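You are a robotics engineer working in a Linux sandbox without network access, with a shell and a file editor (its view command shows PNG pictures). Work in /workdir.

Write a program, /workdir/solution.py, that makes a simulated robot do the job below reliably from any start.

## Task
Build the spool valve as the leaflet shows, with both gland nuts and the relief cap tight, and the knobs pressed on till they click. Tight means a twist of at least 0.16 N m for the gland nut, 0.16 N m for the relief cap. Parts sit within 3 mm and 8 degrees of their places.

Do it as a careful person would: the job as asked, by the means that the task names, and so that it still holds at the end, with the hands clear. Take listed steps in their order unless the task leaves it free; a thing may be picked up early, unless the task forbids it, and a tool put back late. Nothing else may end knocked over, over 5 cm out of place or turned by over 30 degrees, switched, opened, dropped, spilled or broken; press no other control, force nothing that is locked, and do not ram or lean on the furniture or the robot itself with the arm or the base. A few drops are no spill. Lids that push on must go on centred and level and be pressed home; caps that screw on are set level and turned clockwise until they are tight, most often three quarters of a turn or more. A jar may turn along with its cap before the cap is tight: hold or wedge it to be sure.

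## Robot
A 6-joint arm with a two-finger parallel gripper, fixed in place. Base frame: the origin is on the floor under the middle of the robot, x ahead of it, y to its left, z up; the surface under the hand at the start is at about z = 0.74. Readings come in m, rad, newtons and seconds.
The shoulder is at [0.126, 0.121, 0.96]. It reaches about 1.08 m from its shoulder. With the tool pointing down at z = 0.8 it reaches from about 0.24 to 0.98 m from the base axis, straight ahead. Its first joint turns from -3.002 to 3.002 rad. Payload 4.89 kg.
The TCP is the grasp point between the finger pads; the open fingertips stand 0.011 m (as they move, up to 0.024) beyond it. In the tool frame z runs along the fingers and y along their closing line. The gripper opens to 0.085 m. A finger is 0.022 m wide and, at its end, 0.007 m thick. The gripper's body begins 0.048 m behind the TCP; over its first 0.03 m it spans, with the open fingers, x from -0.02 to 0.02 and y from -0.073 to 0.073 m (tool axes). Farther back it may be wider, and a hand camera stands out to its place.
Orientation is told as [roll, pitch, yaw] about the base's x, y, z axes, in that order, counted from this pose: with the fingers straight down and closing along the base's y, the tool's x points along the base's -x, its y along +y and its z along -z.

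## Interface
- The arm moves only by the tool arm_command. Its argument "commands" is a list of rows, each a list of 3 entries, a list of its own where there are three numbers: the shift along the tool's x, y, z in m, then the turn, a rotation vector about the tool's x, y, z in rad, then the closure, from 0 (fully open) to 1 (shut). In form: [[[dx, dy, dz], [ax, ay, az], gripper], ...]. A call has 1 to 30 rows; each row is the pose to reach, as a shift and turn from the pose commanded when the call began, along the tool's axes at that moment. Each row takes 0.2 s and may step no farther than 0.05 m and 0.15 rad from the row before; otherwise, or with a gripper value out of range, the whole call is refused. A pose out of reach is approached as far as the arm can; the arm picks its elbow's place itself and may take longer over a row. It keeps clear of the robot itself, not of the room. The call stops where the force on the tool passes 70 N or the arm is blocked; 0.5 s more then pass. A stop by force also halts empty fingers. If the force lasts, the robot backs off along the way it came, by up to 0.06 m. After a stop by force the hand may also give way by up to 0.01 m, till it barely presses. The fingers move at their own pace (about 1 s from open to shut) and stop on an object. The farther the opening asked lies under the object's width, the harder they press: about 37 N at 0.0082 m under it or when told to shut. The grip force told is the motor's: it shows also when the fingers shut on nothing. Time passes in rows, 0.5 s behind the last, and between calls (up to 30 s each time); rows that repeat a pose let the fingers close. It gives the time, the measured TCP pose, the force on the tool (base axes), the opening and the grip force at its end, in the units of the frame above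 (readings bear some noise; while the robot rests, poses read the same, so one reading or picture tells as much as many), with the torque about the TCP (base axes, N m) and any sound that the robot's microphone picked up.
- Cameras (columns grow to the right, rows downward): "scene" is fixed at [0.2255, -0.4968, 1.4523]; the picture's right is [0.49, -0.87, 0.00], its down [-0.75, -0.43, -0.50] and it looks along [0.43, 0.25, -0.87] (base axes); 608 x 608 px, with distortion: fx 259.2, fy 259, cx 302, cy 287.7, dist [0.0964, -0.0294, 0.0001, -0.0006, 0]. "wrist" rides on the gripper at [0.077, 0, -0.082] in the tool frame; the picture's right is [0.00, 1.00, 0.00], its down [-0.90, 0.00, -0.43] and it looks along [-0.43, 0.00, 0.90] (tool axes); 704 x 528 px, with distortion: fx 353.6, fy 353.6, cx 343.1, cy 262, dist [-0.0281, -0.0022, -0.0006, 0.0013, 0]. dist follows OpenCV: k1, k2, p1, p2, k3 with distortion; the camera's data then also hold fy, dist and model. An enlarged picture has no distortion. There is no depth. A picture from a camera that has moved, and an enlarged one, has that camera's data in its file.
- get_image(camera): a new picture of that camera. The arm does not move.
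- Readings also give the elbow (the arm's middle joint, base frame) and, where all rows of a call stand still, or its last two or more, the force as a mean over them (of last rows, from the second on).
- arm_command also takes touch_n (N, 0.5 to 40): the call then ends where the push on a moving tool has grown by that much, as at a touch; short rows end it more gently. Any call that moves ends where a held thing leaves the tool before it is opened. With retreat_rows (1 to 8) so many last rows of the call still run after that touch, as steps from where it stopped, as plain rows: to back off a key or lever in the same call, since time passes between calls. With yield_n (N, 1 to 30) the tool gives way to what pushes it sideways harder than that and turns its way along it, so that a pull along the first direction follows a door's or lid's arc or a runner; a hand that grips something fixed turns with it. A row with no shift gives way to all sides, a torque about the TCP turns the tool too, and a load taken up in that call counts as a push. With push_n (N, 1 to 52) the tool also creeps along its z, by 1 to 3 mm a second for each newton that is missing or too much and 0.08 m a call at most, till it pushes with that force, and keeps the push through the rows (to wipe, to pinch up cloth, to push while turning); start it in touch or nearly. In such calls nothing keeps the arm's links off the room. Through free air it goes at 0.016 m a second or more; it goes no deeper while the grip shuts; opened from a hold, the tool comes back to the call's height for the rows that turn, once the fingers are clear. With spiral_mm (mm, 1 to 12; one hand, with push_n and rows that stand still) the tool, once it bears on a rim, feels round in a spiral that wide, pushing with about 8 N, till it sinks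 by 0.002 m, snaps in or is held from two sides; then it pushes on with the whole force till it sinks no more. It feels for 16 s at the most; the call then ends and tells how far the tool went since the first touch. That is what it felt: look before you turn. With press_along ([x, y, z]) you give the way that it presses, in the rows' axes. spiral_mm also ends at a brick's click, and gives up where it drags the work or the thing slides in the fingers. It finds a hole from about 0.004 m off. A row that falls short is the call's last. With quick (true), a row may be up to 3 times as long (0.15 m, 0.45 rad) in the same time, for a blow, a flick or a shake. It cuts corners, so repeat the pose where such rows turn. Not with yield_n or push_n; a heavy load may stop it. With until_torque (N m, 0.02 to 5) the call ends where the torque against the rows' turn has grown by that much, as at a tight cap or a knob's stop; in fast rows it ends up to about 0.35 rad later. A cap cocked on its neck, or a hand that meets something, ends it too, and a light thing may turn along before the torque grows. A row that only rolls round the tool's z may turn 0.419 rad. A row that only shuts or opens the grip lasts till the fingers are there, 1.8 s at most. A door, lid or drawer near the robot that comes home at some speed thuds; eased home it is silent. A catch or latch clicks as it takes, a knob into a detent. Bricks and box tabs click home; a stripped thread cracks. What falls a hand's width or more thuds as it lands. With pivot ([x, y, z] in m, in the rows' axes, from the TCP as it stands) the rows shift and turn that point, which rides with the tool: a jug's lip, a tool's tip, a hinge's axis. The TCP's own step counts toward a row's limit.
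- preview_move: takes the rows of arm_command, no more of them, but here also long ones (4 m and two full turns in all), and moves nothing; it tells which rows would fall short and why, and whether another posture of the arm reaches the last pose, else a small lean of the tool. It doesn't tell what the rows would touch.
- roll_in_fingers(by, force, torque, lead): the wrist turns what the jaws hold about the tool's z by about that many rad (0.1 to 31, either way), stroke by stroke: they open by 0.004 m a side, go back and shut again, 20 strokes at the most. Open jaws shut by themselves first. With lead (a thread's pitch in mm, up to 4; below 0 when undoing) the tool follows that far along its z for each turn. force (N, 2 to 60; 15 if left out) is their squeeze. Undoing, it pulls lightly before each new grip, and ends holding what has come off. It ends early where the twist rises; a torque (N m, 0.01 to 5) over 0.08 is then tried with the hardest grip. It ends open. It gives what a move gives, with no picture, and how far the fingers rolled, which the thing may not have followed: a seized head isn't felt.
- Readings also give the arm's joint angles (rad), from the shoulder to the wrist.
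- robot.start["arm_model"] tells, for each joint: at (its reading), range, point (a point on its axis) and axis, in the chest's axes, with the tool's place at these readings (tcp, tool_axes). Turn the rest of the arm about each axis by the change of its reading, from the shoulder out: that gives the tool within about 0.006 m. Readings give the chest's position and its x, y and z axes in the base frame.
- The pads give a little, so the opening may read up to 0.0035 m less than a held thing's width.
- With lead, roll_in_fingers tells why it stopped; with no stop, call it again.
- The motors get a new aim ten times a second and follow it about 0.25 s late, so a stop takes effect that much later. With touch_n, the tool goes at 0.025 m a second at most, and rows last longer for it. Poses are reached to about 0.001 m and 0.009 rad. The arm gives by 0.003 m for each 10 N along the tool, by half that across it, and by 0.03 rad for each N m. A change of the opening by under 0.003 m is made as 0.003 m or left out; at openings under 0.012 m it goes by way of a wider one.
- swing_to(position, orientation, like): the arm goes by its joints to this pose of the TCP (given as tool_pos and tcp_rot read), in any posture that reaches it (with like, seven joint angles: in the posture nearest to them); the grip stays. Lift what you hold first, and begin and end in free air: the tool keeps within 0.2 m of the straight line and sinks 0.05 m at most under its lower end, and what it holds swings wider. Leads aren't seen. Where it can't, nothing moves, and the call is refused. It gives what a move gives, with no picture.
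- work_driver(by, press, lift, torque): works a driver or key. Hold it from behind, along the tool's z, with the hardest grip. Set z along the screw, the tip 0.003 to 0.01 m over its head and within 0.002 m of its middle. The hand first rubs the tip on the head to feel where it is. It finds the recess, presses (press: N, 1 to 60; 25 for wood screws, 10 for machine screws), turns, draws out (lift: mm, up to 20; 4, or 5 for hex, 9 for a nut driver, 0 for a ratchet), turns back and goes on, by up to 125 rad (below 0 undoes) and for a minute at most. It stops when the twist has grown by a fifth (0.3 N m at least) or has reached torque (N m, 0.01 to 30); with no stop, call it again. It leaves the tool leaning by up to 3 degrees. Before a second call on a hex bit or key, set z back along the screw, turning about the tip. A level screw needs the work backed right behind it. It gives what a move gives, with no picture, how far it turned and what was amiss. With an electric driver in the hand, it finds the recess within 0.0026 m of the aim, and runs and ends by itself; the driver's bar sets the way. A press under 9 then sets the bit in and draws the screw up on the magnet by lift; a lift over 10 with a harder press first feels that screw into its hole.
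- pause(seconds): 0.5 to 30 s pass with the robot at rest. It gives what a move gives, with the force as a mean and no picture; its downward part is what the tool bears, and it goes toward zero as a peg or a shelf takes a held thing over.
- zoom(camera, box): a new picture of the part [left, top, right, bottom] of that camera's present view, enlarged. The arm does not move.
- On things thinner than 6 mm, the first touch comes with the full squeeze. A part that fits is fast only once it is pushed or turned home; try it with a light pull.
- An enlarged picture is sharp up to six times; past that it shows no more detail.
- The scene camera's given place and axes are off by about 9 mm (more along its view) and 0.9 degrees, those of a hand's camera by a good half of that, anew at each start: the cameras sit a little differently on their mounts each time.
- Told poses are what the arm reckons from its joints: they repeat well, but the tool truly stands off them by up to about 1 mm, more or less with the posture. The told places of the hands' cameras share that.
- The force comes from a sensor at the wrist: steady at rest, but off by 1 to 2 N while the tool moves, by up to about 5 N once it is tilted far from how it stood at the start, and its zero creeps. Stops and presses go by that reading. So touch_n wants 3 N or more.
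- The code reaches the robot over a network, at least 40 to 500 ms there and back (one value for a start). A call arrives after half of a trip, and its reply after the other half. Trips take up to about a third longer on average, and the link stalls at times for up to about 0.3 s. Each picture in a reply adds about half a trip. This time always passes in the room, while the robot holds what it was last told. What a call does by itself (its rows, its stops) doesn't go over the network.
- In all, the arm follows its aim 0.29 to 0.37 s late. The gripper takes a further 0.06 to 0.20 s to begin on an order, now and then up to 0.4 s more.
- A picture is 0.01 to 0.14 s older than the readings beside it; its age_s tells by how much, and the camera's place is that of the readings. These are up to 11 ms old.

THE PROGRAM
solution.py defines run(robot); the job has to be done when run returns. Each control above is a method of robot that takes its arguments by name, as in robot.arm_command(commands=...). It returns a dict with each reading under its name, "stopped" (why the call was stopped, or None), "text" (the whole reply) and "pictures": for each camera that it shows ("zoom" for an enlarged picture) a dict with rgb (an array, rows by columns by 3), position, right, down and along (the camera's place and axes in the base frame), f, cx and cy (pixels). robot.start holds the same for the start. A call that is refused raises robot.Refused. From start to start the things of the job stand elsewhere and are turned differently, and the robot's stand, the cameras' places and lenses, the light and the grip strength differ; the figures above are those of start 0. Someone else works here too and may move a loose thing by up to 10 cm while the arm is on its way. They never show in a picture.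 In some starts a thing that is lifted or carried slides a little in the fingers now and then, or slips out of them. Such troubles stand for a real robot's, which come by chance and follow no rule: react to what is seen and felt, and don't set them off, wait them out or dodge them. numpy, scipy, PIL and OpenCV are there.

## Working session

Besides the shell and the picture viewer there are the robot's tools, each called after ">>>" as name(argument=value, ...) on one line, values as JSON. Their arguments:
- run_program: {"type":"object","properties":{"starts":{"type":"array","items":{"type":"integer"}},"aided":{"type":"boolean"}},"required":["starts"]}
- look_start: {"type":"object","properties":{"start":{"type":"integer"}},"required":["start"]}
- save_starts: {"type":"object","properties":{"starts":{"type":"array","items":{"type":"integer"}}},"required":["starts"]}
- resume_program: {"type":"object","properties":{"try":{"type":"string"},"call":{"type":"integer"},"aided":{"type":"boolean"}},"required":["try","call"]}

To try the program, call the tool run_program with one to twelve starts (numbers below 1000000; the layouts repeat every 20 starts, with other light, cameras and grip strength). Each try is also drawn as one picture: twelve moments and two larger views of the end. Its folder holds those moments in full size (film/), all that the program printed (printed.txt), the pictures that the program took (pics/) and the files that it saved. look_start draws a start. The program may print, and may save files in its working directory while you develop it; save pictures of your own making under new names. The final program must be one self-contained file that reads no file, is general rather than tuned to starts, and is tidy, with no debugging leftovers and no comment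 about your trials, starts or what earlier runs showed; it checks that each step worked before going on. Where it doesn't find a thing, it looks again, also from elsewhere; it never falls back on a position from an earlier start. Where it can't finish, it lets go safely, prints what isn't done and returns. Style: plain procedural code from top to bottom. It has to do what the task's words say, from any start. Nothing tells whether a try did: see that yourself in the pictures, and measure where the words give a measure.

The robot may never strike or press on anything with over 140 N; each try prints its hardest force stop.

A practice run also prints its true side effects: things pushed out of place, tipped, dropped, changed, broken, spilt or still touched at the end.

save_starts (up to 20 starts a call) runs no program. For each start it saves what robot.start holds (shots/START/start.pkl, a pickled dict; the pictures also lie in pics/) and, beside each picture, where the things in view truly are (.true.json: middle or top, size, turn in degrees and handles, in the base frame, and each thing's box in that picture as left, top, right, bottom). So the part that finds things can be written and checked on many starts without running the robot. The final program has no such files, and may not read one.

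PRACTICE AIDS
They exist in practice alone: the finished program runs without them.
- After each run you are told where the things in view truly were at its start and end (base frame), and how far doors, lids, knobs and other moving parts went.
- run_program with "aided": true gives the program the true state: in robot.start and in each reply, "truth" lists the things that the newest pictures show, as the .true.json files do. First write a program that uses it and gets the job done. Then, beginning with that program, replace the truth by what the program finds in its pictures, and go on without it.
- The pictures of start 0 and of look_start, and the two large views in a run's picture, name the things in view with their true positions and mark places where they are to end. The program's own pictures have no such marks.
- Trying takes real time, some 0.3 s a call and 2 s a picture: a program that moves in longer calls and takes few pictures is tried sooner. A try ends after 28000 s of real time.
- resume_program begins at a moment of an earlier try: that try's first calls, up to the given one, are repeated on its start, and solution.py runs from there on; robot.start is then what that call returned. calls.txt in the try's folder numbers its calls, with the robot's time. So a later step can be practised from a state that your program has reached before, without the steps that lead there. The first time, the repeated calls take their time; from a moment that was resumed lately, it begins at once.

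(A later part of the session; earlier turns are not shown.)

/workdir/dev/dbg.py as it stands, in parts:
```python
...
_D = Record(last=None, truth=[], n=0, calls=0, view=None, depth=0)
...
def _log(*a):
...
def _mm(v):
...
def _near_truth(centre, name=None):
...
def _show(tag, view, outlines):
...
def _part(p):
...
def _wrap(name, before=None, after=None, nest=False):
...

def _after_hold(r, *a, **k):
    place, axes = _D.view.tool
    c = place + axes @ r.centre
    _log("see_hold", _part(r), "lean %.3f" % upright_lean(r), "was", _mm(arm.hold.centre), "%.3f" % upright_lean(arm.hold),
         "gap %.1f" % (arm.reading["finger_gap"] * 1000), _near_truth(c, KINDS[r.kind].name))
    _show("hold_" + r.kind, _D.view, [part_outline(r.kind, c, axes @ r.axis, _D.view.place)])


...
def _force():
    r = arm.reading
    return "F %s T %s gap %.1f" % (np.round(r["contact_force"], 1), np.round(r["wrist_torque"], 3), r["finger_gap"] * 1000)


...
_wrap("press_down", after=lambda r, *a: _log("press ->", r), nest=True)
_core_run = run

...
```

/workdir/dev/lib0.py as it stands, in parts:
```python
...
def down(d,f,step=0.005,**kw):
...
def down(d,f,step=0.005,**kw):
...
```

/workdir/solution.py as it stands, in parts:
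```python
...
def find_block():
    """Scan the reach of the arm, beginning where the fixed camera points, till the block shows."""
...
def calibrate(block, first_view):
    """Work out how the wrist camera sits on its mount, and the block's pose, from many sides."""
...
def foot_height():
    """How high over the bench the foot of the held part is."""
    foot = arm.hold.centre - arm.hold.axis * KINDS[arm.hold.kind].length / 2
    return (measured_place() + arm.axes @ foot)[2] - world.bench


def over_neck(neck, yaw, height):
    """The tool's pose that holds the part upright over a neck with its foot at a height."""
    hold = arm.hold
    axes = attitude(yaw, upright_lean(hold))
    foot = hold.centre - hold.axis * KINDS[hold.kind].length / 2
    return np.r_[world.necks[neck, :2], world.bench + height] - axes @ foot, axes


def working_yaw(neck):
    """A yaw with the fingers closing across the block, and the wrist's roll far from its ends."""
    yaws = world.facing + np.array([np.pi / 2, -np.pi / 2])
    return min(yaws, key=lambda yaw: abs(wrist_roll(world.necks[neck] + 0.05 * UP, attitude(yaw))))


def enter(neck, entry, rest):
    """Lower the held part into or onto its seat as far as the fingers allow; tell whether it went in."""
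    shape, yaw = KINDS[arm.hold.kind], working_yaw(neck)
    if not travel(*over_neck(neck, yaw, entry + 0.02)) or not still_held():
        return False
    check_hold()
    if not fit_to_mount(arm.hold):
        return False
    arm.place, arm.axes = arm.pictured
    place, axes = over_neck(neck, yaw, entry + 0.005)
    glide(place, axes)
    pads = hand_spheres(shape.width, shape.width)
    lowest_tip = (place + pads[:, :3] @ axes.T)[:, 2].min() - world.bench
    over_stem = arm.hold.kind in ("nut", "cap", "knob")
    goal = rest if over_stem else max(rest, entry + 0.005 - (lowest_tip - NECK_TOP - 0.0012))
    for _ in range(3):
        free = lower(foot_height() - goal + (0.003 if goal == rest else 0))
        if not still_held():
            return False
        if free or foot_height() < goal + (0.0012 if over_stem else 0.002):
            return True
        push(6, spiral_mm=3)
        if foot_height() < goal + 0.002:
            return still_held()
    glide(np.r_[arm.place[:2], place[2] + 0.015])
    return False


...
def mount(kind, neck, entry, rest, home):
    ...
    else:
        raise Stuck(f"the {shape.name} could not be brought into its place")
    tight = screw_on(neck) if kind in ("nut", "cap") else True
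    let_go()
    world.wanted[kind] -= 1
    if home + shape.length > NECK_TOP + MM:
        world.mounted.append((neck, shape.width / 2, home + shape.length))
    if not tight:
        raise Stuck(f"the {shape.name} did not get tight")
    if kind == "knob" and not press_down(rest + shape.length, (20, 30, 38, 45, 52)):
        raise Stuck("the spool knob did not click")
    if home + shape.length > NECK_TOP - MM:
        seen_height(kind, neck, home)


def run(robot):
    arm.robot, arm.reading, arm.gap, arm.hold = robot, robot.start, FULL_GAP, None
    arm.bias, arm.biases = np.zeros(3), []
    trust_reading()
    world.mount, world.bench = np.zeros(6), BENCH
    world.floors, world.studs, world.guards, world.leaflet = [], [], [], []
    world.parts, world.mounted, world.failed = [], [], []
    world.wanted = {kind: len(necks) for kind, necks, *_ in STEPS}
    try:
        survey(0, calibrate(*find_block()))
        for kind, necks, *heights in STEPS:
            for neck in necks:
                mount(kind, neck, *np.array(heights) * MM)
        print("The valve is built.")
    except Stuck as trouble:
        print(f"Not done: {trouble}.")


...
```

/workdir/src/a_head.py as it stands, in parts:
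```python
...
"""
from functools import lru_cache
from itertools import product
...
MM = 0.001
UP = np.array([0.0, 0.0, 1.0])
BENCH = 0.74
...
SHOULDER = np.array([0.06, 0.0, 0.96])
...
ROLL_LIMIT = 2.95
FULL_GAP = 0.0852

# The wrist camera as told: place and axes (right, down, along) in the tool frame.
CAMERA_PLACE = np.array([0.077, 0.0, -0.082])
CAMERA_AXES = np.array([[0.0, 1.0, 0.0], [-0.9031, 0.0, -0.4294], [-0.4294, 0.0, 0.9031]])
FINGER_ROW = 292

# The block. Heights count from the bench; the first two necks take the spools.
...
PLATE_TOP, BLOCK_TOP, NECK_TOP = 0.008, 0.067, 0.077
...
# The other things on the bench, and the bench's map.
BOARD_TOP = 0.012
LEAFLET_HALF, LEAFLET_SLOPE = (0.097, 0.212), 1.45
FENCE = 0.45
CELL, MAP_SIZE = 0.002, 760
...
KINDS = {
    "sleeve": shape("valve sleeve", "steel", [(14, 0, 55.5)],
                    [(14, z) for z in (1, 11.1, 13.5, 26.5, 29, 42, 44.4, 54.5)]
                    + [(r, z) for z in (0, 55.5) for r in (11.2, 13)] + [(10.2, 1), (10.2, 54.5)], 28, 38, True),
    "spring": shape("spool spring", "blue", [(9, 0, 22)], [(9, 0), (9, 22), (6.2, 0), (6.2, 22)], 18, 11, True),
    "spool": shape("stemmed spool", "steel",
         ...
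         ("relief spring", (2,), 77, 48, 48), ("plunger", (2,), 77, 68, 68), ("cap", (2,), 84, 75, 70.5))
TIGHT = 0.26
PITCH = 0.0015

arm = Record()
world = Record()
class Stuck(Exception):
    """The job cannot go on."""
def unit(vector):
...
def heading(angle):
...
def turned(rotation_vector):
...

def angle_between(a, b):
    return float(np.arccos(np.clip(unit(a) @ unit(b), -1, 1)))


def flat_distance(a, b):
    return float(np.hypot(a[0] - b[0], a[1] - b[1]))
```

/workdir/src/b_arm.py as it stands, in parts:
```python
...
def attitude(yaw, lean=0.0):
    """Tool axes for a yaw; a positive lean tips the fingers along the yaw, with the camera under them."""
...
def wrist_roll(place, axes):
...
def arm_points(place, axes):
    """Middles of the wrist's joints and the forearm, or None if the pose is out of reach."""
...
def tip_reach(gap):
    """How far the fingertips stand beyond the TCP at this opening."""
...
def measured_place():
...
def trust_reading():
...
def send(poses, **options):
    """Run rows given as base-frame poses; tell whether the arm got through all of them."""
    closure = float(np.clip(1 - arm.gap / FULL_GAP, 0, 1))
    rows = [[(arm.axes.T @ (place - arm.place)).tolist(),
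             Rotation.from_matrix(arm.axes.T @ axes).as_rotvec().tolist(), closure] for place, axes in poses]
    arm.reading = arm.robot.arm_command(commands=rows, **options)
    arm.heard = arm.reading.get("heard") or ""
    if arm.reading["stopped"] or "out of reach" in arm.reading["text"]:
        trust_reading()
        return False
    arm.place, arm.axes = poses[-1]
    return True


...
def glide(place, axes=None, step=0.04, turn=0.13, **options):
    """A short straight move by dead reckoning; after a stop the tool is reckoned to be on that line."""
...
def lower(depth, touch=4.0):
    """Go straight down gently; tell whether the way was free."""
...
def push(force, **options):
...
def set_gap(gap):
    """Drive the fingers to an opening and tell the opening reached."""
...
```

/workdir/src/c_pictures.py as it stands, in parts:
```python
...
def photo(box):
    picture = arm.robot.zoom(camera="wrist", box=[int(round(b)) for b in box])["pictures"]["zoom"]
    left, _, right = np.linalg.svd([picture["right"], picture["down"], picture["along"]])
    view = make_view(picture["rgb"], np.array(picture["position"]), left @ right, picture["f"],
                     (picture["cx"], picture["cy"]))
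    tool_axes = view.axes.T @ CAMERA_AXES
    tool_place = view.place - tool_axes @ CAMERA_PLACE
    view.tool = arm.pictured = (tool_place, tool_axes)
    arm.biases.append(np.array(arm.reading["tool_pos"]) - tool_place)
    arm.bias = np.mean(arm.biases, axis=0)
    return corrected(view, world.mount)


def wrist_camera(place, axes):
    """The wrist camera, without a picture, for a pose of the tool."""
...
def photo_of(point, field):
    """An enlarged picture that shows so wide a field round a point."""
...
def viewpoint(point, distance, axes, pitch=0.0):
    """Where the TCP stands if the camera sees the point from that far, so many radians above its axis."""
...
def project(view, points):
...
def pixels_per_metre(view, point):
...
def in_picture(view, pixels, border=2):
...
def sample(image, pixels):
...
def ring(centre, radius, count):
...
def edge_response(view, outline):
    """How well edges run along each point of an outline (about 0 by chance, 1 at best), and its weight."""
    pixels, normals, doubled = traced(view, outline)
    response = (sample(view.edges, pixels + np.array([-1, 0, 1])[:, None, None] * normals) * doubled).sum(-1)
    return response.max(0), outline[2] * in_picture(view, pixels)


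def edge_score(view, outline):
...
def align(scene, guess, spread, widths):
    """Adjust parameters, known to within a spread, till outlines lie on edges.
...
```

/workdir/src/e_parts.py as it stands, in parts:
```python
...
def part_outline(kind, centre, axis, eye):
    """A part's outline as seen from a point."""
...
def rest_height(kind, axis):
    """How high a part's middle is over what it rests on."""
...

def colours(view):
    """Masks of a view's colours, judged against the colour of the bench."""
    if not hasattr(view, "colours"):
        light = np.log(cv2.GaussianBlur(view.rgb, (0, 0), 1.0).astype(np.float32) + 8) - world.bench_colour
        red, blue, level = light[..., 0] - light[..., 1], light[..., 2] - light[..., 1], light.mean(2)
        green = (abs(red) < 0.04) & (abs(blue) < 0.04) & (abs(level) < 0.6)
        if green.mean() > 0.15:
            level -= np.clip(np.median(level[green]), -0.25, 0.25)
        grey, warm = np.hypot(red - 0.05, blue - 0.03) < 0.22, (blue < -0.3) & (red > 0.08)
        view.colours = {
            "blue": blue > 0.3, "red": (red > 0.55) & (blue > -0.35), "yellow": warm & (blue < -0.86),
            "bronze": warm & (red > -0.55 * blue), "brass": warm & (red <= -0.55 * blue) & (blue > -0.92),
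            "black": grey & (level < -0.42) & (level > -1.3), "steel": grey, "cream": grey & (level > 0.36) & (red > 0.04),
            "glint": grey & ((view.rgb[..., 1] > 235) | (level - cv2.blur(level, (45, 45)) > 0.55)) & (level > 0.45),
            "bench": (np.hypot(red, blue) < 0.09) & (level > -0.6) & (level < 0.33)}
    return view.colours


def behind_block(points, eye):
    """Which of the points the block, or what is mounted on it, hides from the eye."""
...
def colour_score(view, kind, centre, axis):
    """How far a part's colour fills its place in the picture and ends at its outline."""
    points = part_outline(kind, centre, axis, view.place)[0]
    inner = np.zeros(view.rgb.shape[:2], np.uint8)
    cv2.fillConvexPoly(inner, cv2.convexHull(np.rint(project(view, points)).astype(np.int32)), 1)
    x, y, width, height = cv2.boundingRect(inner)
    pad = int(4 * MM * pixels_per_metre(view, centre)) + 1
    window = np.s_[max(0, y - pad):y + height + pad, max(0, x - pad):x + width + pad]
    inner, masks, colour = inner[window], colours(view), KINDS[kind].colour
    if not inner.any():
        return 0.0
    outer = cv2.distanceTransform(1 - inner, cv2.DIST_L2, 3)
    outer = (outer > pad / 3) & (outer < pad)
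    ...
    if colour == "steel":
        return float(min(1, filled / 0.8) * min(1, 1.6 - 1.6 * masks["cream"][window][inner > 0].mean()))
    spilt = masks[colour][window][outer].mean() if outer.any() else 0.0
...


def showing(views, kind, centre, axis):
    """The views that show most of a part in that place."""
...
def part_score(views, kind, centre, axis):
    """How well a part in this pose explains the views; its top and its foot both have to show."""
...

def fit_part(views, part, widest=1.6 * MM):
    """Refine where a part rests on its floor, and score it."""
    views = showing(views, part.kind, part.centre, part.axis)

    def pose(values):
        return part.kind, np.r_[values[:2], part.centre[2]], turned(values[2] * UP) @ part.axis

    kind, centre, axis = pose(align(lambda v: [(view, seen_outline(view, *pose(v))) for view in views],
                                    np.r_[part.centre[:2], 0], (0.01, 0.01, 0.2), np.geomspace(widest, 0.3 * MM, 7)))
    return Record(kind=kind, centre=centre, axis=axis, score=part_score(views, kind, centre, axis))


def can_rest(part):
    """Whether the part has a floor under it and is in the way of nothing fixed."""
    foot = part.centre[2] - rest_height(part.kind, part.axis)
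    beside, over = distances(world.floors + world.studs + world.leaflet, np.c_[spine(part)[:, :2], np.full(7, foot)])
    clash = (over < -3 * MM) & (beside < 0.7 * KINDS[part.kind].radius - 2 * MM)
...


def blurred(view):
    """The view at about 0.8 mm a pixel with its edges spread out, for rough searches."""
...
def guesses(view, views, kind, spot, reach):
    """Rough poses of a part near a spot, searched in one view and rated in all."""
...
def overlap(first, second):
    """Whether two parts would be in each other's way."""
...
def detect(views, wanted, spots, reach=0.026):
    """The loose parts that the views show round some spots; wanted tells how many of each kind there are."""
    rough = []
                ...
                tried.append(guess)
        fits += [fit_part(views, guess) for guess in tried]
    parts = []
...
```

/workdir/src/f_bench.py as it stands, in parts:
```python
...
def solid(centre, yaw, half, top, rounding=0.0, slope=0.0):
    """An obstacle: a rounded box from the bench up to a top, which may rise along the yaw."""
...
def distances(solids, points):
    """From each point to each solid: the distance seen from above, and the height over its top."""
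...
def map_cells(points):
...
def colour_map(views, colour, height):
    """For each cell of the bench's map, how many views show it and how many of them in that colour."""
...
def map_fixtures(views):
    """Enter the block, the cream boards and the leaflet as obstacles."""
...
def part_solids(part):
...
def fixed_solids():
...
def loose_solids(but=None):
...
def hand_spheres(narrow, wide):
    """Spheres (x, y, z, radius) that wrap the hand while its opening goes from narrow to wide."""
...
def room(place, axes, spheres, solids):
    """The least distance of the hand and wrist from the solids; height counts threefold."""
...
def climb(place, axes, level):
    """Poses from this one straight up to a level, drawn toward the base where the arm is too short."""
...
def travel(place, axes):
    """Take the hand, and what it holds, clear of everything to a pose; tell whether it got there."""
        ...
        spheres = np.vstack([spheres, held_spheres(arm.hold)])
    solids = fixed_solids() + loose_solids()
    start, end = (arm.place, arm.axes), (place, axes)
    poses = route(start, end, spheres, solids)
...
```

```bash
cd /workdir; cp -r src dev/src_v1; python3 - <<'EOF'
def sub(p, a, b, n=1):
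    s=open(p).read()
    assert s.count(a)>=1, (p,a)
    open(p,'w').write(s.replace(a,b) if n==0 else s.replace(a,b,n))
sub('src/a_head.py','''def flat_distance(a, b):''','''def bearing_of(vector):
    return float(np.arctan2(vector[1], vector[0]))


def flat_distance(a, b):''')
sub('src/a_head.py','''TIGHT = 0.26
PITCH = 0.0015
''','''THREADED, SUNKEN = ("nut", "cap"), ("spring", "ball", "relief spring")
PITCH, TIGHT, TIGHT_ENOUGH = 0.0015, 0.26, 0.2
''')
sub('src/a_head.py','FINGER_ROW = 292\n','')
sub('src/a_head.py','FULL_GAP = 0.0852\n','FULL_GAP, PAD_HALF = 0.0852, 0.011\nREACH = 1.15\n')
sub('src/b_arm.py','''    arm.heard = arm.reading.get("heard") or ""
''','''    arm.clicked |= "snap" in str(arm.reading.get("heard")) or "click" in str(arm.reading.get("heard"))
''')
sub('src/c_pictures.py','''    response = (sample(view.edges, pixels + np.array([-1, 0, 1])[:, None, None] * normals) * doubled).sum(-1)
''','''    slack = max(1, int(0.4 * MM * pixels_per_metre(view, outline[0][0])))
    response = (sample(view.edges, pixels + np.arange(-slack, slack + 1)[:, None, None] * normals) * doubled).sum(-1)
''')
sub('src/e_parts.py','''    """Refine where a part rests on its floor, and score it."""
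    views = showing(views, part.kind, part.centre, part.axis)

''','''    """Refine where a part rests on its floor, and score it."""
''')
sub('src/e_parts.py','''fits += [fit_part(views, guess) for guess in tried]''','''fits += [fit_part(showing(views, kind, guess.centre, guess.axis), guess) for guess in tried]''')
sub('src/e_parts.py','''def fit_part(views, part, widest=1.6 * MM):''','''def fit_part(views, part):''')
sub('src/e_parts.py','np.geomspace(widest, 0.3 * MM, 7)','np.geomspace(1.6 * MM, 0.3 * MM, 7)')
sub('src/e_parts.py','''def colours(view):''','''def floor_of(part):
    return part.centre[2] - rest_height(part.kind, part.axis)


def colours(view):''')
sub('src/e_parts.py','''    foot = part.centre[2] - rest_height(part.kind, part.axis)
    beside''','''    foot = floor_of(part)
    beside''')
sub('src/e_parts.py','''        return float(min(1, filled / 0.8) * min(1, 1.6 - 1.6 * masks["cream"][window][inner > 0].mean()))''',
'''        return float(min(1, filled / 0.8) * min(1, 1.8 - 1.7 * masks["cream"][window][inner > 0].mean()))''')
sub('src/f_bench.py','''    solids = fixed_solids() + loose_solids()
    start, end''','''    solids = fixed_solids() + loose_solids() + [solid(SHOULDER, 0, (3.0, 3.0), world.bench + TALLEST_PART)]
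    start, end''')
sub('src/a_head.py','BOARD_TOP = 0.012\n','BOARD_TOP, TALLEST_PART = 0.012, 0.08\n')
EOF
cat > src/g_survey.py <<'EOF'
# ---------------------------------------------------------------- finding the loose parts

def bench_point(along, across):
    """A point of the bench: so far along the block from its middle, and so far behind it."""
    return world.block[:3] + along * heading(world.block[3]) + across * heading(world.facing)


def overview(point, height=0.42, turns=(0.0, 0.5, -0.5), leans=(-0.1, 0.1, -0.3, 0.3, 0.5, 0.7)):
    """A picture of the bench round a point from above, as a list that is empty if none can be had."""
    arm.gap = FULL_GAP
    for lean, turn in product(leans, turns):
        axes = attitude(world.facing + turn, lean)
        if travel(viewpoint(point, height / np.cos(0.16 + lean), axes, 0.285), axes):
            return [photo((135, 0, 551, 312))]
    return []


def views_behind_block():
    """Pictures along the block's far wall, which hides what stands at its foot from the robot's side."""
    views = []
    for side in (1, -1):
        point = bench_point(0, 0.09) + 0.05 * heading(world.facing + side * np.pi / 2)
        views += overview(point, 0.3, side * np.array([1.57, 2.0, 1.2]), (0.0, -0.2, 0.2))
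    return views


def note_parts(views, spots):
    """Replace what is known of the parts round some spots by what the views show there."""
    spots = np.array([spot for spot in spots if flat_distance(spot, SHOULDER) < REACH
                      and any(in_picture(view, project(view, spot), 0) for view in views)])
    if not len(spots):
        return
    found = detect(views, {kind: count for kind, count in world.wanted.items() if count}, spots)
    for part in world.parts:
        searched = min(flat_distance(spot, part.centre) for spot in spots) < 0.03
        missed = searched and len(showing(views, part.kind, part.centre, part.axis)) > 1
        if not missed and not any(overlap(part, other) for other in found):
            found.append(part)
    world.parts = sorted(found, key=lambda part: -part.score)
    for kind, count in world.wanted.items():
        for rank, part in enumerate(part for part in world.parts if part.kind == kind):
            part.sure = rank < count or part.score > 0.5


def survey(round_number, earlier=()):
    """Look over the bench; later rounds look from other places and farther out."""
    wider = 1 + 0.2 * round_number
    columns = np.linspace(-0.46, 0.46, 5 + round_number) * wider
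    views = []
    for row, across in enumerate(np.linspace(-0.18, 0.18, 3 + round_number) * wider):
        for along in columns[::(-1) ** row]:
            views += overview(bench_point(along, across))
    if not views:
        raise Stuck("the bench could not be looked over")
    if earlier:
        pixels = np.vstack([view.rgb[::8, ::8].reshape(-1, 3) for view in views])
        world.bench_colour = np.median(np.log(pixels + 8.0), axis=0)
        map_fixtures(views)
    seen, bare = colour_map(views, "bench", 0.0)
    world.open_space = cv2.distanceTransform((bare > 0.4 * seen).astype(np.uint8), cv2.DIST_L2, 5) * CELL
    note_parts(views + views_behind_block() + list(earlier),
               [bench_point(0.04 * i, 0.04 * j) for i in range(-19, 20) for j in range(-11, 11)])


def search_near(point):
    """Look again, from several sides, at the bench round a point."""
    point = np.r_[point[:2], world.bench]
    along, across = heading(world.block[3]), heading(world.facing)
    views = [view for offset in (-0.08 * along - 0.05 * across, 0.08 * along - 0.05 * across, 0.09 * across)
             for view in overview(point + offset)]
    if flat_distance(point, bench_point(0, 0.05)) < 0.25:
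        views += views_behind_block()
    note_parts(views, [point + 0.04 * (i * along + j * across) for i in range(-5, 6) for j in range(-4, 5)])


def setbacks_at(point, within=0.012):
    """The tool's axes in the attempts that came to nothing at a place."""
    return [axes for place, axes in world.setbacks if flat_distance(place, point) < within]


def next_part(kind, neck):
    """The part of a kind to go for; while none is known, the bench is looked over again."""
    for round_number, least in enumerate((0.4, 0.3, 0.22, 0.17)):
        if round_number:
            survey(round_number - 1)
        known = [part for part in world.parts if part.kind == kind and part.score > least
                 and len(setbacks_at(part.centre)) < 3 + round_number]
        if known:
            best = max(part.score for part in known)
            return min((part for part in known if part.score > 0.7 * best or part.placed),
                       key=lambda part: flat_distance(part.centre, world.necks[neck])
                       + len(setbacks_at(part.centre)) - part.placed)
    raise Stuck(f"no {KINDS[kind].name} was found that the hand can take")


EOF
cat > src/h_handling.py <<'EOF'
# ---------------------------------------------------------------- planning how to take a part
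# A part's tilt is the angle of its axis from upright: 0 standing, pi/2 lying, pi upside down.

def grasp_options(part):
    """Ways to take a part: a cost that grows with the work left to do, the tilt in which the part
    can be set down, the tool's yaw and lean, and where the fingertips meet the part."""
    shape = KINDS[part.kind]

    def option(cost, tilt, yaw, lean, rise, corner=None, station=0.0, width=shape.width):
        corner = 0.008 * min(1.0, abs(lean) / 0.4) if corner is None else corner
        anchor = np.r_[(part.centre + station * part.axis)[:2], floor_of(part) + rise]
        axes = attitude(yaw, lean)
        place = anchor - axes @ np.array([corner if lean >= 0 else -corner, 0, tip_reach(width)])
        return Record(cost=cost, tilt=tilt, place=place, axes=axes, width=width)

    if abs(part.axis[2]) > 0.7:
        yaws = world.facing + np.arange(24) * np.pi / 12
        tilt, rise = (0.0, shape.hold) if part.axis[2] > 0 else (np.pi, 3 * MM)
        for yaw, lean in product(yaws, (0, 0.18, -0.18, 0.35, -0.35, 0.5, -0.5, 0.7, -0.7, -0.9)):
            cost = tilt + 1.5 * (lean != 0) + abs(lean)
            yield option(cost, tilt, yaw, lean, rise)
            for corner in (-0.005, 0.005) if lean == 0 else (-0.005,) if abs(lean) < 0.4 else ():
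                yield option(cost + 1, tilt, yaw, lean, rise, corner)
        for yaw, lean, corner in product(yaws, (-0.95, -0.8, 0.65), (0.008, 0.005, 0.002)) if tilt else ():
            yield option(0.3 * (lean > 0) + 30 * (0.008 - corner), np.pi / 2, yaw, lean, rise, corner)
        return
    yaw, rise = bearing_of(part.axis), shape.radius - 0.009
    for turn, lean in product((0.0, np.pi), (-0.95, -0.8, -1.1, 0.5, 0.65, 0.8, 0.0, 0.25, -0.25)):
        from_top = np.cos(turn) * lean <= 0
        for rank, share in enumerate((0.45, 0.3, 0.17, 0.05)):
            station = shape.length / 2 - share * min(shape.length, 0.06)
            station *= -1 if shape.reversible and not from_top else 1
            if abs(lean) > 0.45 and (from_top or shape.reversible):
                yield option(0.2 * rank + 0.5 * (lean > 0), 0.0, yaw + turn, lean, rise, station=station)
            yield option(3 + 0.2 * rank + abs(lean), np.pi / 2, yaw + turn, lean, rise, station=station)
    for turn, lean, corner in product((np.pi / 2, -np.pi / 2), (0.0, 0.35, -0.35), (0.0, 0.005, -0.005)):
        yield option(4 + abs(lean) + 100 * abs(corner), np.pi / 2, yaw + turn, lean, 0.0, corner, width=shape.length)


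def bite(part, grasp):
    """How far inside the pads' edges the pads get hold of a part."""
    shape = KINDS[part.kind]
    _, low, high = shape.steps[-1]
    along = [0.0] if part.kind == "ball" else np.linspace(low + 1.5, high - 1.5, 16) * MM - shape.length / 2
    x, _, z = ((part.centre + np.outer(along, part.axis) - grasp.place) @ grasp.axes).T
    return np.minimum(PAD_HALF - abs(x), tip_reach(grasp.width) - z).max()


def hover_over(part, place):
    """The TCP's place for a last look, with the fingertips well above the part."""
    top = part.centre[2] + rest_height(part.kind, part.axis)
    return np.r_[place[:2], max(top + 0.045, place[2] + 0.05)]


def rated(part, option, margin, fixed, loose):
    """A grasp with the fingertips kept above what is under them and with its whole cost, or None if it won't do."""
    grasp = Record(**vars(option), opening=min(FULL_GAP, option.width + 2 * margin))
    spheres = hand_spheres(grasp.width, grasp.opening)
    tips = spheres[spheres[:, 2] > tip_reach(grasp.width) - MM, :3]
    beside, over = distances(fixed, grasp.place + tips @ grasp.axes.T)
    grasp.place = grasp.place + max(0.0, 2 * MM - over[beside < 1.5 * MM].min()) * UP
    grasp.hover, depth = hover_over(part, grasp.place), bite(part, grasp)
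    if depth < 2.8 * MM or arm_points(grasp.hover, grasp.axes) is None:
        return None
    firm, grasp.space = (room(grasp.place, grasp.axes, spheres, solids) for solids in (fixed, loose))
    if firm < 1.5 * MM:
        return None
    space = min(firm + 0.003 * (firm > 0.005), grasp.space, 0.01)
    ends = part.centre + np.outer([-0.4, 0, 0.4], part.axis) * KINDS[part.kind].length
    grasp.cost += (0.4 * (margin < 0.005) + 30 * (0.01 - space) + 1200 * max(0, 0.003 - space)
                   + 200 * max(0, 0.005 - depth) + 0.05 * abs(wrist_roll(grasp.place, grasp.axes))
                   + 1.3 * behind_block(ends, wrist_camera(grasp.hover, grasp.axes).place).sum()
                   + 0.3 * (twist_between(arm.axes, grasp.axes) > 0.1)
                   + 2.0 * sum(twist_between(axes, grasp.axes) < 0.4 for axes in setbacks_at(part.centre)))
    return grasp


def choose_grasp(part):
    """The cheapest roomy grasp after which the part can be mounted or set down again."""
    fixed, loose = fixed_solids(), loose_solids(but=part)
    grasps = [rated(part, option, margin, fixed, loose) for option in grasp_options(part) for margin in (0.007, 0.003)]
    for grasp in sorted(filter(None, grasps), key=lambda grasp: grasp.cost):
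        hold = hold_of(part, grasp.place, grasp.axes, grasp.width)
        if fit_to_mount(hold) or choose_rest(hold, grasp.tilt, part.centre, but=part):
            return grasp
    return None


def hold_of(part, place, axes, width):
    """A part's pose in the tool frame once the fingers have centred it."""
    axis = axes.T @ part.axis
    endwise = abs(axis[1]) > 0.7
    axis = -UP if part.kind == "ball" else unit(axis * ([0, 1, 0] if endwise else [1, 0, 1]))
    if KINDS[part.kind].reversible and axis[2] > 0:
        axis = -axis
    return Record(kind=part.kind, centre=axes.T @ (part.centre - place) * [1, 0, 1], axis=axis, width=width,
                  endwise=endwise, doubtful=False)


def upright_lean(hold):
    """The lean of the tool at which the held part stands upright."""
    return float(np.arctan2(-hold.axis[0], -hold.axis[2]))


def foot_of(hold):
    return hold.centre - hold.axis * KINDS[hold.kind].length / 2


def fit_to_mount(hold):
    """Whether the hold is good enough to put the part into the valve."""
    lean, offset = (0.1, 0.003) if hold.kind in THREADED else (0.25, 0.009)
    free_end = foot_of(hold)[2] - tip_reach(hold.width)
    return (not hold.endwise and not hold.doubtful and abs(upright_lean(hold)) < lean
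            and abs(hold.centre[0]) < offset and free_end > min(KINDS[hold.kind].hold - 3 * MM, 0.012))


def choose_rest(hold, tilt, near, but=None):
    """The tool's pose that sets a held part down on a free spot with that tilt, or None.

    A part is laid only so that the hand can then come from its top end to stand it up.
    """
    upright = upright_lean(hold)
    lean = 0.0 if hold.endwise else upright - np.copysign(tilt, upright)
    axes, spheres = attitude(0.0, lean), hand_spheres(hold.width, hold.width + 0.012)
    height = rest_height(hold.kind, axes @ hold.axis) - (axes @ hold.centre)[2]
    if abs(lean) > 1.2 or (spheres[:, :3] @ axes[2] - spheres[:, 3]).min() + height < 1.5 * MM:
        return None
    bench, *solids = fixed_solids() + loose_solids(but)
    spots = [bench_point(0.04 * i, 0.04 * j) for i in range(-10, 11) for j in range(-6, 4)]
    spots = [spot for spot in spots if world.open_space[tuple(map_cells(spot))] > 0.035
             and 0.45 < flat_distance(spot, SHOULDER) < 0.8 and distances(solids, spot)[0].min() > 0.05
             and not setbacks_at(spot, 0.03)]
    spots.sort(key=lambda spot: flat_distance(spot, near) + flat_distance(spot, world.block))
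    for spot, turn in product(spots[:40], (0, 0.5, -0.5, 1.0, -1.0, 1.6, -1.6, 2.1, -2.1, 2.6, -2.6)):
        axes = attitude(bearing_of(spot - SHOULDER) + turn, lean)
        poses = [(np.r_[(spot - axes @ hold.centre)[:2], world.bench + height], axes)]
        axis = axes @ hold.axis
        if abs(axis[2]) < 0.7:
            poses.append((spot + 0.03 * UP + 0.02 * axis, attitude(bearing_of(axis), -0.9)))
        if all(room(place, turn_of_tool, spheres, solids) > 0.015 and room(place, turn_of_tool, spheres, [bench]) > 0
               and arm_points(place + 0.1 * UP, turn_of_tool) is not None for place, turn_of_tool in poses):
            return poses[0]
    return None


# ---------------------------------------------------------------- taking and setting down

def close_look(point, field):
    """An enlarged picture of a point; it also tells the tool's pose better than a reading does."""
    view = photo_of(point, field)
    arm.place, arm.axes = view.tool
    return view


def look_closely(part):
    """The part as a picture from just above it shows it."""
    view = close_look(part.centre, 0.12)
    others = [guess for guess in guesses(view, [view], part.kind, part.centre, 0.012)
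              if abs(floor_of(guess) - floor_of(part)) < MM]
    fits = [fit_part([view], guess) for guess in [part] + sorted(others, key=lambda guess: -guess.score)[:5]]
    return max(fits, key=lambda fit: fit.score + 0.04 * (fit.axis @ part.axis > 0.9))


def still_held():
    return arm.hold is not None and arm.reading["finger_gap"] > arm.hold.width - 0.006


def held_outline(view, centre, axis):
    """The outline of the held part for a pose in the tool frame."""
    place, axes = view.tool
    return part_outline(arm.hold.kind, place + axes @ centre, axes @ axis, view.place)


def note_hold():
    """Record how the part shows in the fingers, so that a slide can be told later."""
    hold = arm.hold
    view = photo_of(arm.place + arm.axes @ hold.centre, 0.1)

    def pose(values):
        return hold.centre + values[:3], turned([0, values[3], 0]) @ hold.axis

    hold.seen = pose(align(lambda v: [(view, held_outline(view, *pose(v)))], np.zeros(4), (0.002, 0.002, 0.002, 0.05),
                           np.geomspace(1.5 * MM, 0.25 * MM, 9)))
    hold.doubtful = edge_score(view, held_outline(view, *hold.seen)) < 0.3


def check_hold():
    """See whether the part has slid down or swung in the fingers, and correct its pose."""
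    hold = arm.hold
    view = close_look(arm.place + arm.axes @ hold.centre, 0.1)
    pivot = (tip_reach(hold.width) - 0.008) * UP

    def slid(centre, axis, values):
        swing = turned([0, values[1] * (hold.kind != "ball"), 0])
        return pivot + swing @ (centre - pivot) + values[0] * UP, swing @ axis

    def outline(values):
        return held_outline(view, *slid(*hold.seen, values))

    trials = sorted(product(np.arange(-0.002, 0.0101, 0.002), np.linspace(-0.24, 0.24, 7)),
                    key=lambda values: -edge_score(blurred(view), outline(values)))
    fits = [align(lambda v: [(view, outline(v))], guess, (0.002, 0.05), np.geomspace(1.2 * MM, 0.25 * MM, 8))
            for guess in [(0, 0)] + trials[:3]]
    best = max(fits, key=lambda values: edge_score(view, outline(values)) - 15 * abs(values[0]) - 0.5 * abs(values[1]))
    hold.doubtful = edge_score(view, outline(best)) < 0.3
    if not hold.doubtful:
        (hold.centre, hold.axis), hold.seen = slid(hold.centre, hold.axis, best), slid(*hold.seen, best)


def close_on(part, grasp):
    """Go down round a part, grip it and lift it; tell whether the hand has it."""
    top = part.centre[2] + rest_height(part.kind, part.axis)
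    above = np.r_[grasp.place[:2], max(top + 0.03, grasp.place[2] + 0.015)]
    arm.gap = grasp.opening
    if glide(above, grasp.axes) and lower(above[2] - grasp.place[2]):
        if -0.004 < set_gap(grasp.width - 0.009) - grasp.width < 0.002:
            arm.hold = hold_of(part, grasp.place, grasp.axes, grasp.width)
            world.parts = [other for other in world.parts if other is not part]
            if fit_to_mount(arm.hold):
                note_hold()
        else:
            set_gap(grasp.opening)
    glide(np.r_[arm.place[:2], grasp.hover[2]])
    return arm.hold is not None


def pick_up(part):
    """Try to take a part, or first a neighbour that leaves the fingers no room; arm.hold tells the outcome."""
    grasp = choose_grasp(part)
    if grasp is None:
        world.setbacks.append((part.centre, arm.axes))
        return
    if grasp.space < MM:
        spheres = hand_spheres(grasp.width, grasp.opening)
        neighbour = min((other for other in world.parts if other is not part and other.sure),
                        key=lambda other: room(grasp.place, grasp.axes, spheres, part_solids(other)))
        other_grasp = None if setbacks_at(neighbour.centre) else choose_grasp(neighbour)
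        if other_grasp and other_grasp.space > grasp.space:
            part, grasp = neighbour, other_grasp
    for _ in range(3):
        arm.gap, planned = grasp.opening, grasp
        if not travel(grasp.hover, grasp.axes):
            break
        seen = look_closely(part)
        if seen.score < 0.3:
            break
        part.centre, part.axis = seen.centre, seen.axis
        grasp = choose_grasp(part)
        if grasp is None:
            break
        if twist_between(planned.axes, grasp.axes) < 0.1 and flat_distance(planned.place, grasp.place) < 0.006:
            if close_on(part, grasp):
                return
            break
    world.setbacks.append((part.centre, planned.axes))
    search_near(part.centre)


def let_go():
    """Open the fingers a little and lift them clear."""
    set_gap(min(FULL_GAP, arm.hold.width + 0.012))
    arm.hold = None
    glide(arm.place + 0.05 * UP)
    trust_reading()


def put_down():
    """Set the held part on a free spot of the bench, as near to upright as the hold allows."""
    hold = arm.hold
    pose = next(filter(None, (choose_rest(hold, tilt, arm.place) for tilt in (0.0, np.pi / 2, np.pi))), None)
    if pose is None:
        raise Stuck(f"there is no free spot to set the {KINDS[hold.kind].name} down")
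    place, axes = pose
    centre, axis = place + axes @ hold.centre, axes @ hold.axis
    if not travel(place + 0.02 * UP, axes):
        world.setbacks.append((centre, axes))
        return
    lower(0.024, 3.0)
    if not still_held():
        return
    if arm.place[2] > place[2] + 0.009:
        world.setbacks.append((centre, axes))
        return
    glide(arm.place + 0.6 * MM * UP)
    let_go()
    world.parts.append(Record(kind=hold.kind, centre=centre, axis=axis, score=0.7, sure=True, placed=True))


EOF
cat > src/i_mount.py <<'EOF'
# ---------------------------------------------------------------- building the valve

def foot_height():
    """How high over the bench the foot of the held part is."""
    return (measured_place() + arm.axes @ foot_of(arm.hold))[2] - world.bench


def working_yaw(neck):
    """A yaw with the fingers closing across the block, and the wrist's roll far from its ends."""
    yaws = world.facing + np.array([np.pi / 2, -np.pi / 2])
    return min(yaws, key=lambda yaw: abs(wrist_roll(world.necks[neck] + 0.05 * UP, attitude(yaw))))


def over_neck(neck, height):
    return np.r_[world.necks[neck, :2], world.bench + height]


def held_over_neck(neck, height):
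    """The tool's pose that holds the part upright over a neck with its foot at a height."""
    axes = attitude(working_yaw(neck), upright_lean(arm.hold))
    return over_neck(neck, height) - axes @ foot_of(arm.hold), axes


def enter(step):
    """Lower the held part into or onto its seat as far as the fingers allow; tell whether it went in."""
    if not travel(*held_over_neck(step.neck, step.entry + 0.02)) or not still_held():
        return False
    check_hold()
    if not fit_to_mount(arm.hold):
        return False
    place, axes = held_over_neck(step.neck, step.entry + 0.006)
    glide(place, axes)
    goal = step.rest
    if step.entry <= NECK_TOP:
        hand = hand_spheres(arm.hold.width, arm.hold.width)[:, :3]
        headroom = (place + hand @ axes.T)[:, 2].min() - world.necks[step.neck, 2] - 1.2 * MM
        goal = max(goal, step.entry + 0.006 - headroom)
    deep_enough = goal + np.clip(0.3 * (step.entry - goal), 0.002, 0.004)
    for _ in range(3):
        free = lower(foot_height() - goal + (0.004 if goal == step.rest else 0))
        if still_held() and (step.kind == "cap" or not free and foot_height() > deep_enough):
            push(6, spiral_mm=3)
        if not still_held():
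            return False
        if foot_height() < deep_enough:
            return True
    glide(np.r_[arm.place[:2], place[2] + 0.015])
    return False


def screw_on(step):
    """Turn a nut or cap clockwise, stroke by stroke, till it is tight; tell whether it is."""
    shape, yaw = KINDS[step.kind], working_yaw(step.neck)
    middle, total = world.necks[step.neck], 0.0

    def grip_place(turned_so_far):
        foot = max(step.home, step.rest - PITCH * turned_so_far / (2 * np.pi))
        return np.r_[middle[:2], world.bench + foot + shape.hold + tip_reach(shape.width)]

    def regrip():
        """Take hold anew at the start of a stroke; tell the sensor's reading without a twist."""
        set_gap(shape.width + 0.008)
        glide(arm.place, attitude(bearing_of(-arm.axes[:, 0])))
        glide(grip_place(total), attitude(yaw + STROKE / 2), turn=0.4)
        slack = arm.reading["wrist_torque"][2]
        if set_gap(shape.width - 0.009) < shape.width - 0.004:
            raise Stuck(f"the {shape.name} is no longer on its neck")
        return slack

    if arm.hold:
        middle = arm.place + arm.axes @ arm.hold.centre
        swing = turned(-STROKE / 2 * UP)
        glide(middle + swing @ (arm.place - middle) - 0.5 * MM * UP, swing @ arm.axes, until_torque=0.12)
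        arm.hold, total = None, STROKE / 2
    else:
        arm.gap = shape.width + 0.008
        travel(grip_place(0) + 0.03 * UP, attitude(yaw))
    twist = 0.0
    while total < 36 and twist < TIGHT_ENOUGH:
        regrip()
        if glide(grip_place(total + STROKE), attitude(yaw - STROKE / 2), turn=0.2, until_torque=0.12):
            total += STROKE
            continue
        total += twist_between(attitude(yaw + STROKE / 2), arm.axes)
        slack = regrip()
        for angle in np.arange(1, 21) * 0.05:
            glide(grip_place(total), attitude(yaw + STROKE / 2 - angle))
            twist = max(twist, abs(arm.reading["wrist_torque"][2] - slack))
            if twist > TIGHT:
                break
        total += angle
    set_gap(shape.width + 0.012)
    glide(arm.place + 0.05 * UP)
    trust_reading()
    return twist >= TIGHT_ENOUGH


def felt_foot(step):
    """Where the foot of the part under the fingertips is, going by their height."""
    return measured_place()[2] - tip_reach(arm.gap) - world.bench - KINDS[step.kind].length


def feel(step):
    """Set the fingertips lightly on top of a part in its seat; tell how high its foot is, or None if it is absent."""
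    arm.gap = 0.02 if step.kind == "nut" else 0.0
    start = step.entry + KINDS[step.kind].length + tip_reach(arm.gap)
    axes = attitude(working_yaw(step.neck))
    if not travel(over_neck(step.neck, start + 0.012), axes):
        raise Stuck("the hand could not get over the block")
    set_gap(arm.gap)
    glide(over_neck(step.neck, start + 0.004), axes)
    return None if lower(step.entry - step.home + 0.009) else felt_foot(step)


def press_home(step):
    """Press on the part under the fingertips, harder and harder, till it is home or a knob has clicked."""
    for force in (12, 20, 30, 38, 45, 52):
        if arm.clicked if step.kind == "knob" else felt_foot(step) < step.home + MM:
            return True
        push(force)
        glide(arm.place + 0.015 * UP)
        lower(0.03)
    return arm.clicked if step.kind == "knob" else felt_foot(step) < step.home + MM


def seen_in_bore(step):
    """Whether a picture straight down the bore shows the part at its bottom."""
    shape = KINDS[step.kind]
    arm.gap, axes = FULL_GAP, attitude(working_yaw(step.neck))
    if not travel(over_neck(step.neck, NECK_TOP + 0.17) - axes @ CAMERA_PLACE, axes):
        raise Stuck("the hand could not get over the block")
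    top = over_neck(step.neck, step.home + shape.length)
    view = photo_of(top, 0.06)
    pixels = project(view, np.array([ring(top, share * shape.radius, 40)[0] for share in np.linspace(0.1, 0.95, 12)]))
    view.share = sample(colours(view)[shape.colour].astype(np.float32), pixels).mean()
    return True


def seated(step):
    """Whether the part is in its seat; if it stands out of the block, the fingertips then rest on it."""
    if step.kind in SUNKEN:
        return seen_in_bore(step)
    foot = feel(step)
    return foot is not None and foot < step.entry - 0.003


def bring(step):
    """Fetch a part and get it into its seat, whatever happens to it on the way."""
    misses = 0
    for _ in range(50):
        if arm.hold is None:
            pick_up(next_part(step.kind, step.neck))
        elif not still_held():
            where = arm.place
            let_go()
            arm.robot.pause(seconds=2)
            if flat_distance(where, world.necks[step.neck]) < 0.025 and seated(step):
                return
            search_near(where)
        elif arm.hold.kind != step.kind or not fit_to_mount(arm.hold) or misses == 2:
            misses = 0
            put_down()
        elif not enter(step):
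            misses += 1
        elif step.kind in THREADED:
            return
        else:
            let_go()
            if seated(step):
                return
            search_near(world.necks[step.neck])
    raise Stuck(f"the {KINDS[step.kind].name} could not be brought into its place")


def mount(step):
    """Put a part in its place, make it fast, and check that it is home."""
    shape = KINDS[step.kind]
    arm.clicked = False
    bring(step)
    if step.kind in THREADED:
        if not screw_on(step):
            raise Stuck(f"the {shape.name} did not get tight")
        foot = feel(step)
        if foot is None or foot > step.home + 0.002:
            raise Stuck(f"the {shape.name} is tight but not down on its seat")
    elif step.kind not in SUNKEN and not press_home(step):
        raise Stuck(f"the {shape.name} did not go home")
    if step.kind not in SUNKEN:
        glide(arm.place + 0.05 * UP)
        trust_reading()
        world.mounted.append((step.neck, shape.width / 2, step.home + shape.length))
    world.wanted[step.kind] -= 1


def withdraw():
    """Set down what the hand still holds and take the hand well clear of the work."""
    if still_held():
        with suppress(Stuck):
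            put_down()
    if still_held():
        lower(arm.place[2] - world.bench)
    if arm.hold:
        let_go()
    for place, axes in climb(arm.place, arm.axes, world.bench + 0.28)[1:]:
        glide(place, axes)


def run(robot):
    arm.robot, arm.reading, arm.gap, arm.hold, arm.clicked = robot, robot.start, FULL_GAP, None, False
    arm.bias, arm.biases = np.zeros(3), []
    trust_reading()
    world.mount, world.bench = np.zeros(6), BENCH
    world.floors, world.studs, world.guards, world.leaflet = [], [], [], []
    world.parts, world.mounted, world.setbacks = [], [], []
    world.wanted = {kind: len(necks) for kind, necks, *_ in STEPS}
    steps = [Record(kind=kind, neck=neck, entry=entry * MM, rest=rest * MM, home=home * MM)
             for kind, necks, entry, rest, home in STEPS for neck in necks]
    try:
        survey(0, calibrate(*find_block()))
        while steps:
            mount(steps[0])
            steps.pop(0)
        print("The valve is built.")
    except (Stuck, robot.Refused) as trouble:
        print(f"Stopped: {trouble}.")
        print("Not done: " + ", ".join(f"{KINDS[step.kind].name} in bore {step.neck + 1}" for step in steps) + ".")
    with suppress(robot.Refused):
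        withdraw()
EOF
python3 - <<'EOF'
def sub(p, a, b, n=1):
    s=open(p).read()
    assert s.count(a)>=1, (p,a)
    open(p,'w').write(s.replace(a,b,n))
sub('/workdir/src/a_head.py','from functools import','from contextlib import suppress\nfrom functools import')
sub('/workdir/src/a_head.py','PITCH, TIGHT, TIGHT_ENOUGH = 0.0015, 0.26, 0.2','PITCH, STROKE, TIGHT, TIGHT_ENOUGH = 0.0015, 1.6, 0.26, 0.2')
sub('/workdir/src/a_head.py','''def angle_between(a, b):
    return float(np.arccos(np.clip(unit(a) @ unit(b), -1, 1)))
''','''def twist_between(axes, other_axes):
    return float(np.arccos(np.clip((np.trace(axes.T @ other_axes) - 1) / 2, -1, 1)))
''')
sub('/workdir/src/e_parts.py','return Record(kind=kind, centre=centre, axis=axis, score=part_score(views, kind, centre, axis))','return Record(kind=kind, centre=centre, axis=axis, score=part_score(views, kind, centre, axis), placed=False)')
sub('/workdir/src/c_pictures.py','view.tool = arm.pictured = (tool_place, tool_axes)','view.tool = (tool_place, tool_axes)')
s=open('/workdir/dev/dbg.py').read()
a=s.index('def _after_hold'); b=s.index('_core_run = run')
new='''def _hold_log(tag, before):
    h = arm.hold; place, axes = _D.view.tool
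    c = place + axes @ h.centre
    o = held_outline(_D.view, *h.seen)
    _log(tag, h.kind, _mm(h.centre), "lean %.3f" % upright_lean(h), "d", _mm(h.centre - before[0]), "%.3f" % (upright_lean(h) - before[1]),
         "seen-off", _mm(h.seen[0] - h.centre), "s=%.2f" % edge_score(_D.view, o), "!! DOUBT" if h.doubtful else "", _near_truth(c, KINDS[h.kind].name))
    _show("hold_" + h.kind, _D.view, [o])


def _before_hold(*a):
    _D.before = (arm.hold.centre.copy(), upright_lean(arm.hold))


_D.fits = []


def _after_close(r, part):
    rivals = [f.score for f in _D.fits if f.axis @ r.axis < 0.9 and not (KINDS[r.kind].reversible and f.axis @ r.axis < -0.9)]
    _log("close", _part(r), "rival %.2f" % max(rivals, default=0), "moved", _mm(r.centre - part.centre), "!! TURNED" if abs(r.axis @ part.axis) < 0.9 or (r.axis @ part.axis < 0 and not KINDS[r.kind].reversible) else "", _near_truth(r.centre, KINDS[r.kind].name))
    _show("close_" + r.kind, _D.view, [part_outline(r.kind, r.centre, r.axis, _D.view.place)])


def _after_notes(r, *a, **k):
    _log("parts (cpu %.0f):" % _D.cpu, "; ".join("%s %s%s %.2f%s" % (p.kind, "(%.0f %.0f %.0f)" % tuple(p.centre * 1000), "" if p.axis[2] > 0.7 else "L" if p.axis[2] > -0.7 else "INV", p.score, "" if p.sure else "?") for p in world.parts if p.sure or p.score > 0.35))


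def _after_bore(r, step):
    _log("bore", step.kind, r, "share %.3f" % getattr(_D.view, "share", -1))
    _show("bore_" + step.kind, _D.view, [])


def _force():
    r = arm.reading
    return "F %s T %.2f gap %.1f" % (np.round(r["contact_force"], 1), r["wrist_torque"][2], r["finger_gap"] * 1000)


def _grasp(r):
    if r is None:
        return "!! NONE"
    z = r.axes[:, 2]
    return "cost %.2f tilt %.1f lean %.2f yaw %.2f width %.0f open %.0f space %.1f" % (r.cost, r.tilt, np.arcsin(-r.axes[2, 0]), bearing_of(-r.axes[:, 0]), r.width * 1000, r.opening * 1000, r.space * 1000)


_wrap("photo", after=_keep)
_wrap("note_hold", before=_before_hold, after=lambda r: _hold_log("note", _D.before))
_wrap("check_hold", before=_before_hold, after=lambda r: _hold_log("check", _D.before))
_wrap("fit_part", after=lambda r, *a: _D.fits.append(r))
_wrap("look_closely", before=lambda p: _D.fits.clear(), after=_after_close)
_wrap("note_parts", after=_after_notes)
_wrap("seen_in_bore", after=_after_bore)
_wrap("calibrate", after=lambda r, *a: _log("calibrated", world.block, world.mount, "bias", _mm(arm.bias), len(r)))
_wrap("survey", before=lambda *a, **k: _log("SURVEY", a[0]), nest=True)
_wrap("search_near", before=lambda p, *a: _log("SEARCH near", _mm(p)), nest=True)
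_wrap("views_behind_block", after=lambda r: len(r) == 2 or _log("!! behind", len(r)))
_wrap("mount", before=lambda s: _log("MOUNT", s.kind, s.neck), nest=True)
_wrap("pick_up", before=lambda p: _log("pick", _part(p)), after=lambda r, p: arm.hold or _log("!! NOT PICKED", _force()), nest=True)
_wrap("choose_grasp", after=lambda r, p: _log("grasp", _grasp(r), "cpu %.1f" % _D.cpu))
_wrap("close_on", after=lambda r, *a: r or _log("!! MISSED"))
_wrap("put_down", after=lambda r, *a: _log("put", _part(world.parts[-1]) if arm.hold is None else "!! NOT PUT"), nest=True)
_wrap("enter", after=lambda r, *a: _log("enter ->", r or "!! NO", _force(), "foot %.1f" % (foot_height() * 1000) if arm.hold else ""))
_wrap("lower", after=lambda r, *a, **k: r or _log("touch", _mm(a[0]), _force(), "z %.1f" % ((measured_place()[2] - world.bench) * 1000)))
_wrap("push", before=lambda *a, **k: setattr(_D, "p0", measured_place()), after=lambda r, *a, **k: _log("push", a, k, _force(), "moved", _mm(arm.axes.T @ (measured_place() - _D.p0)), (arm.reading["stopped"] or "")[17:50]))
_wrap("screw_on", after=lambda r, *a: _log("screw ->", r, _force()), nest=True)
_wrap("feel", after=lambda r, s: _log("feel", s.kind, r and "%.1f" % (r * 1000), "home %.1f" % (s.home * 1000)))
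_wrap("press_home", after=lambda r, s: _log("home ->", r, "%.1f" % (felt_foot(s) * 1000)), nest=True)
'''
s=s[:a]+new+s[b:]
s+='''

_core_mount = mount


def mount(step):
    if step.kind in SUNKEN:
        seen_in_bore(step)
    _core_mount(step)
'''
open('/workdir/dev/dbg.py','w').write(s)
EOF
src/build.sh dbg; python3 -c "import solution"; python3 -m pyflakes solution.py 2>&1 | head
```

```text
python3.13: No module named pyflakes
```

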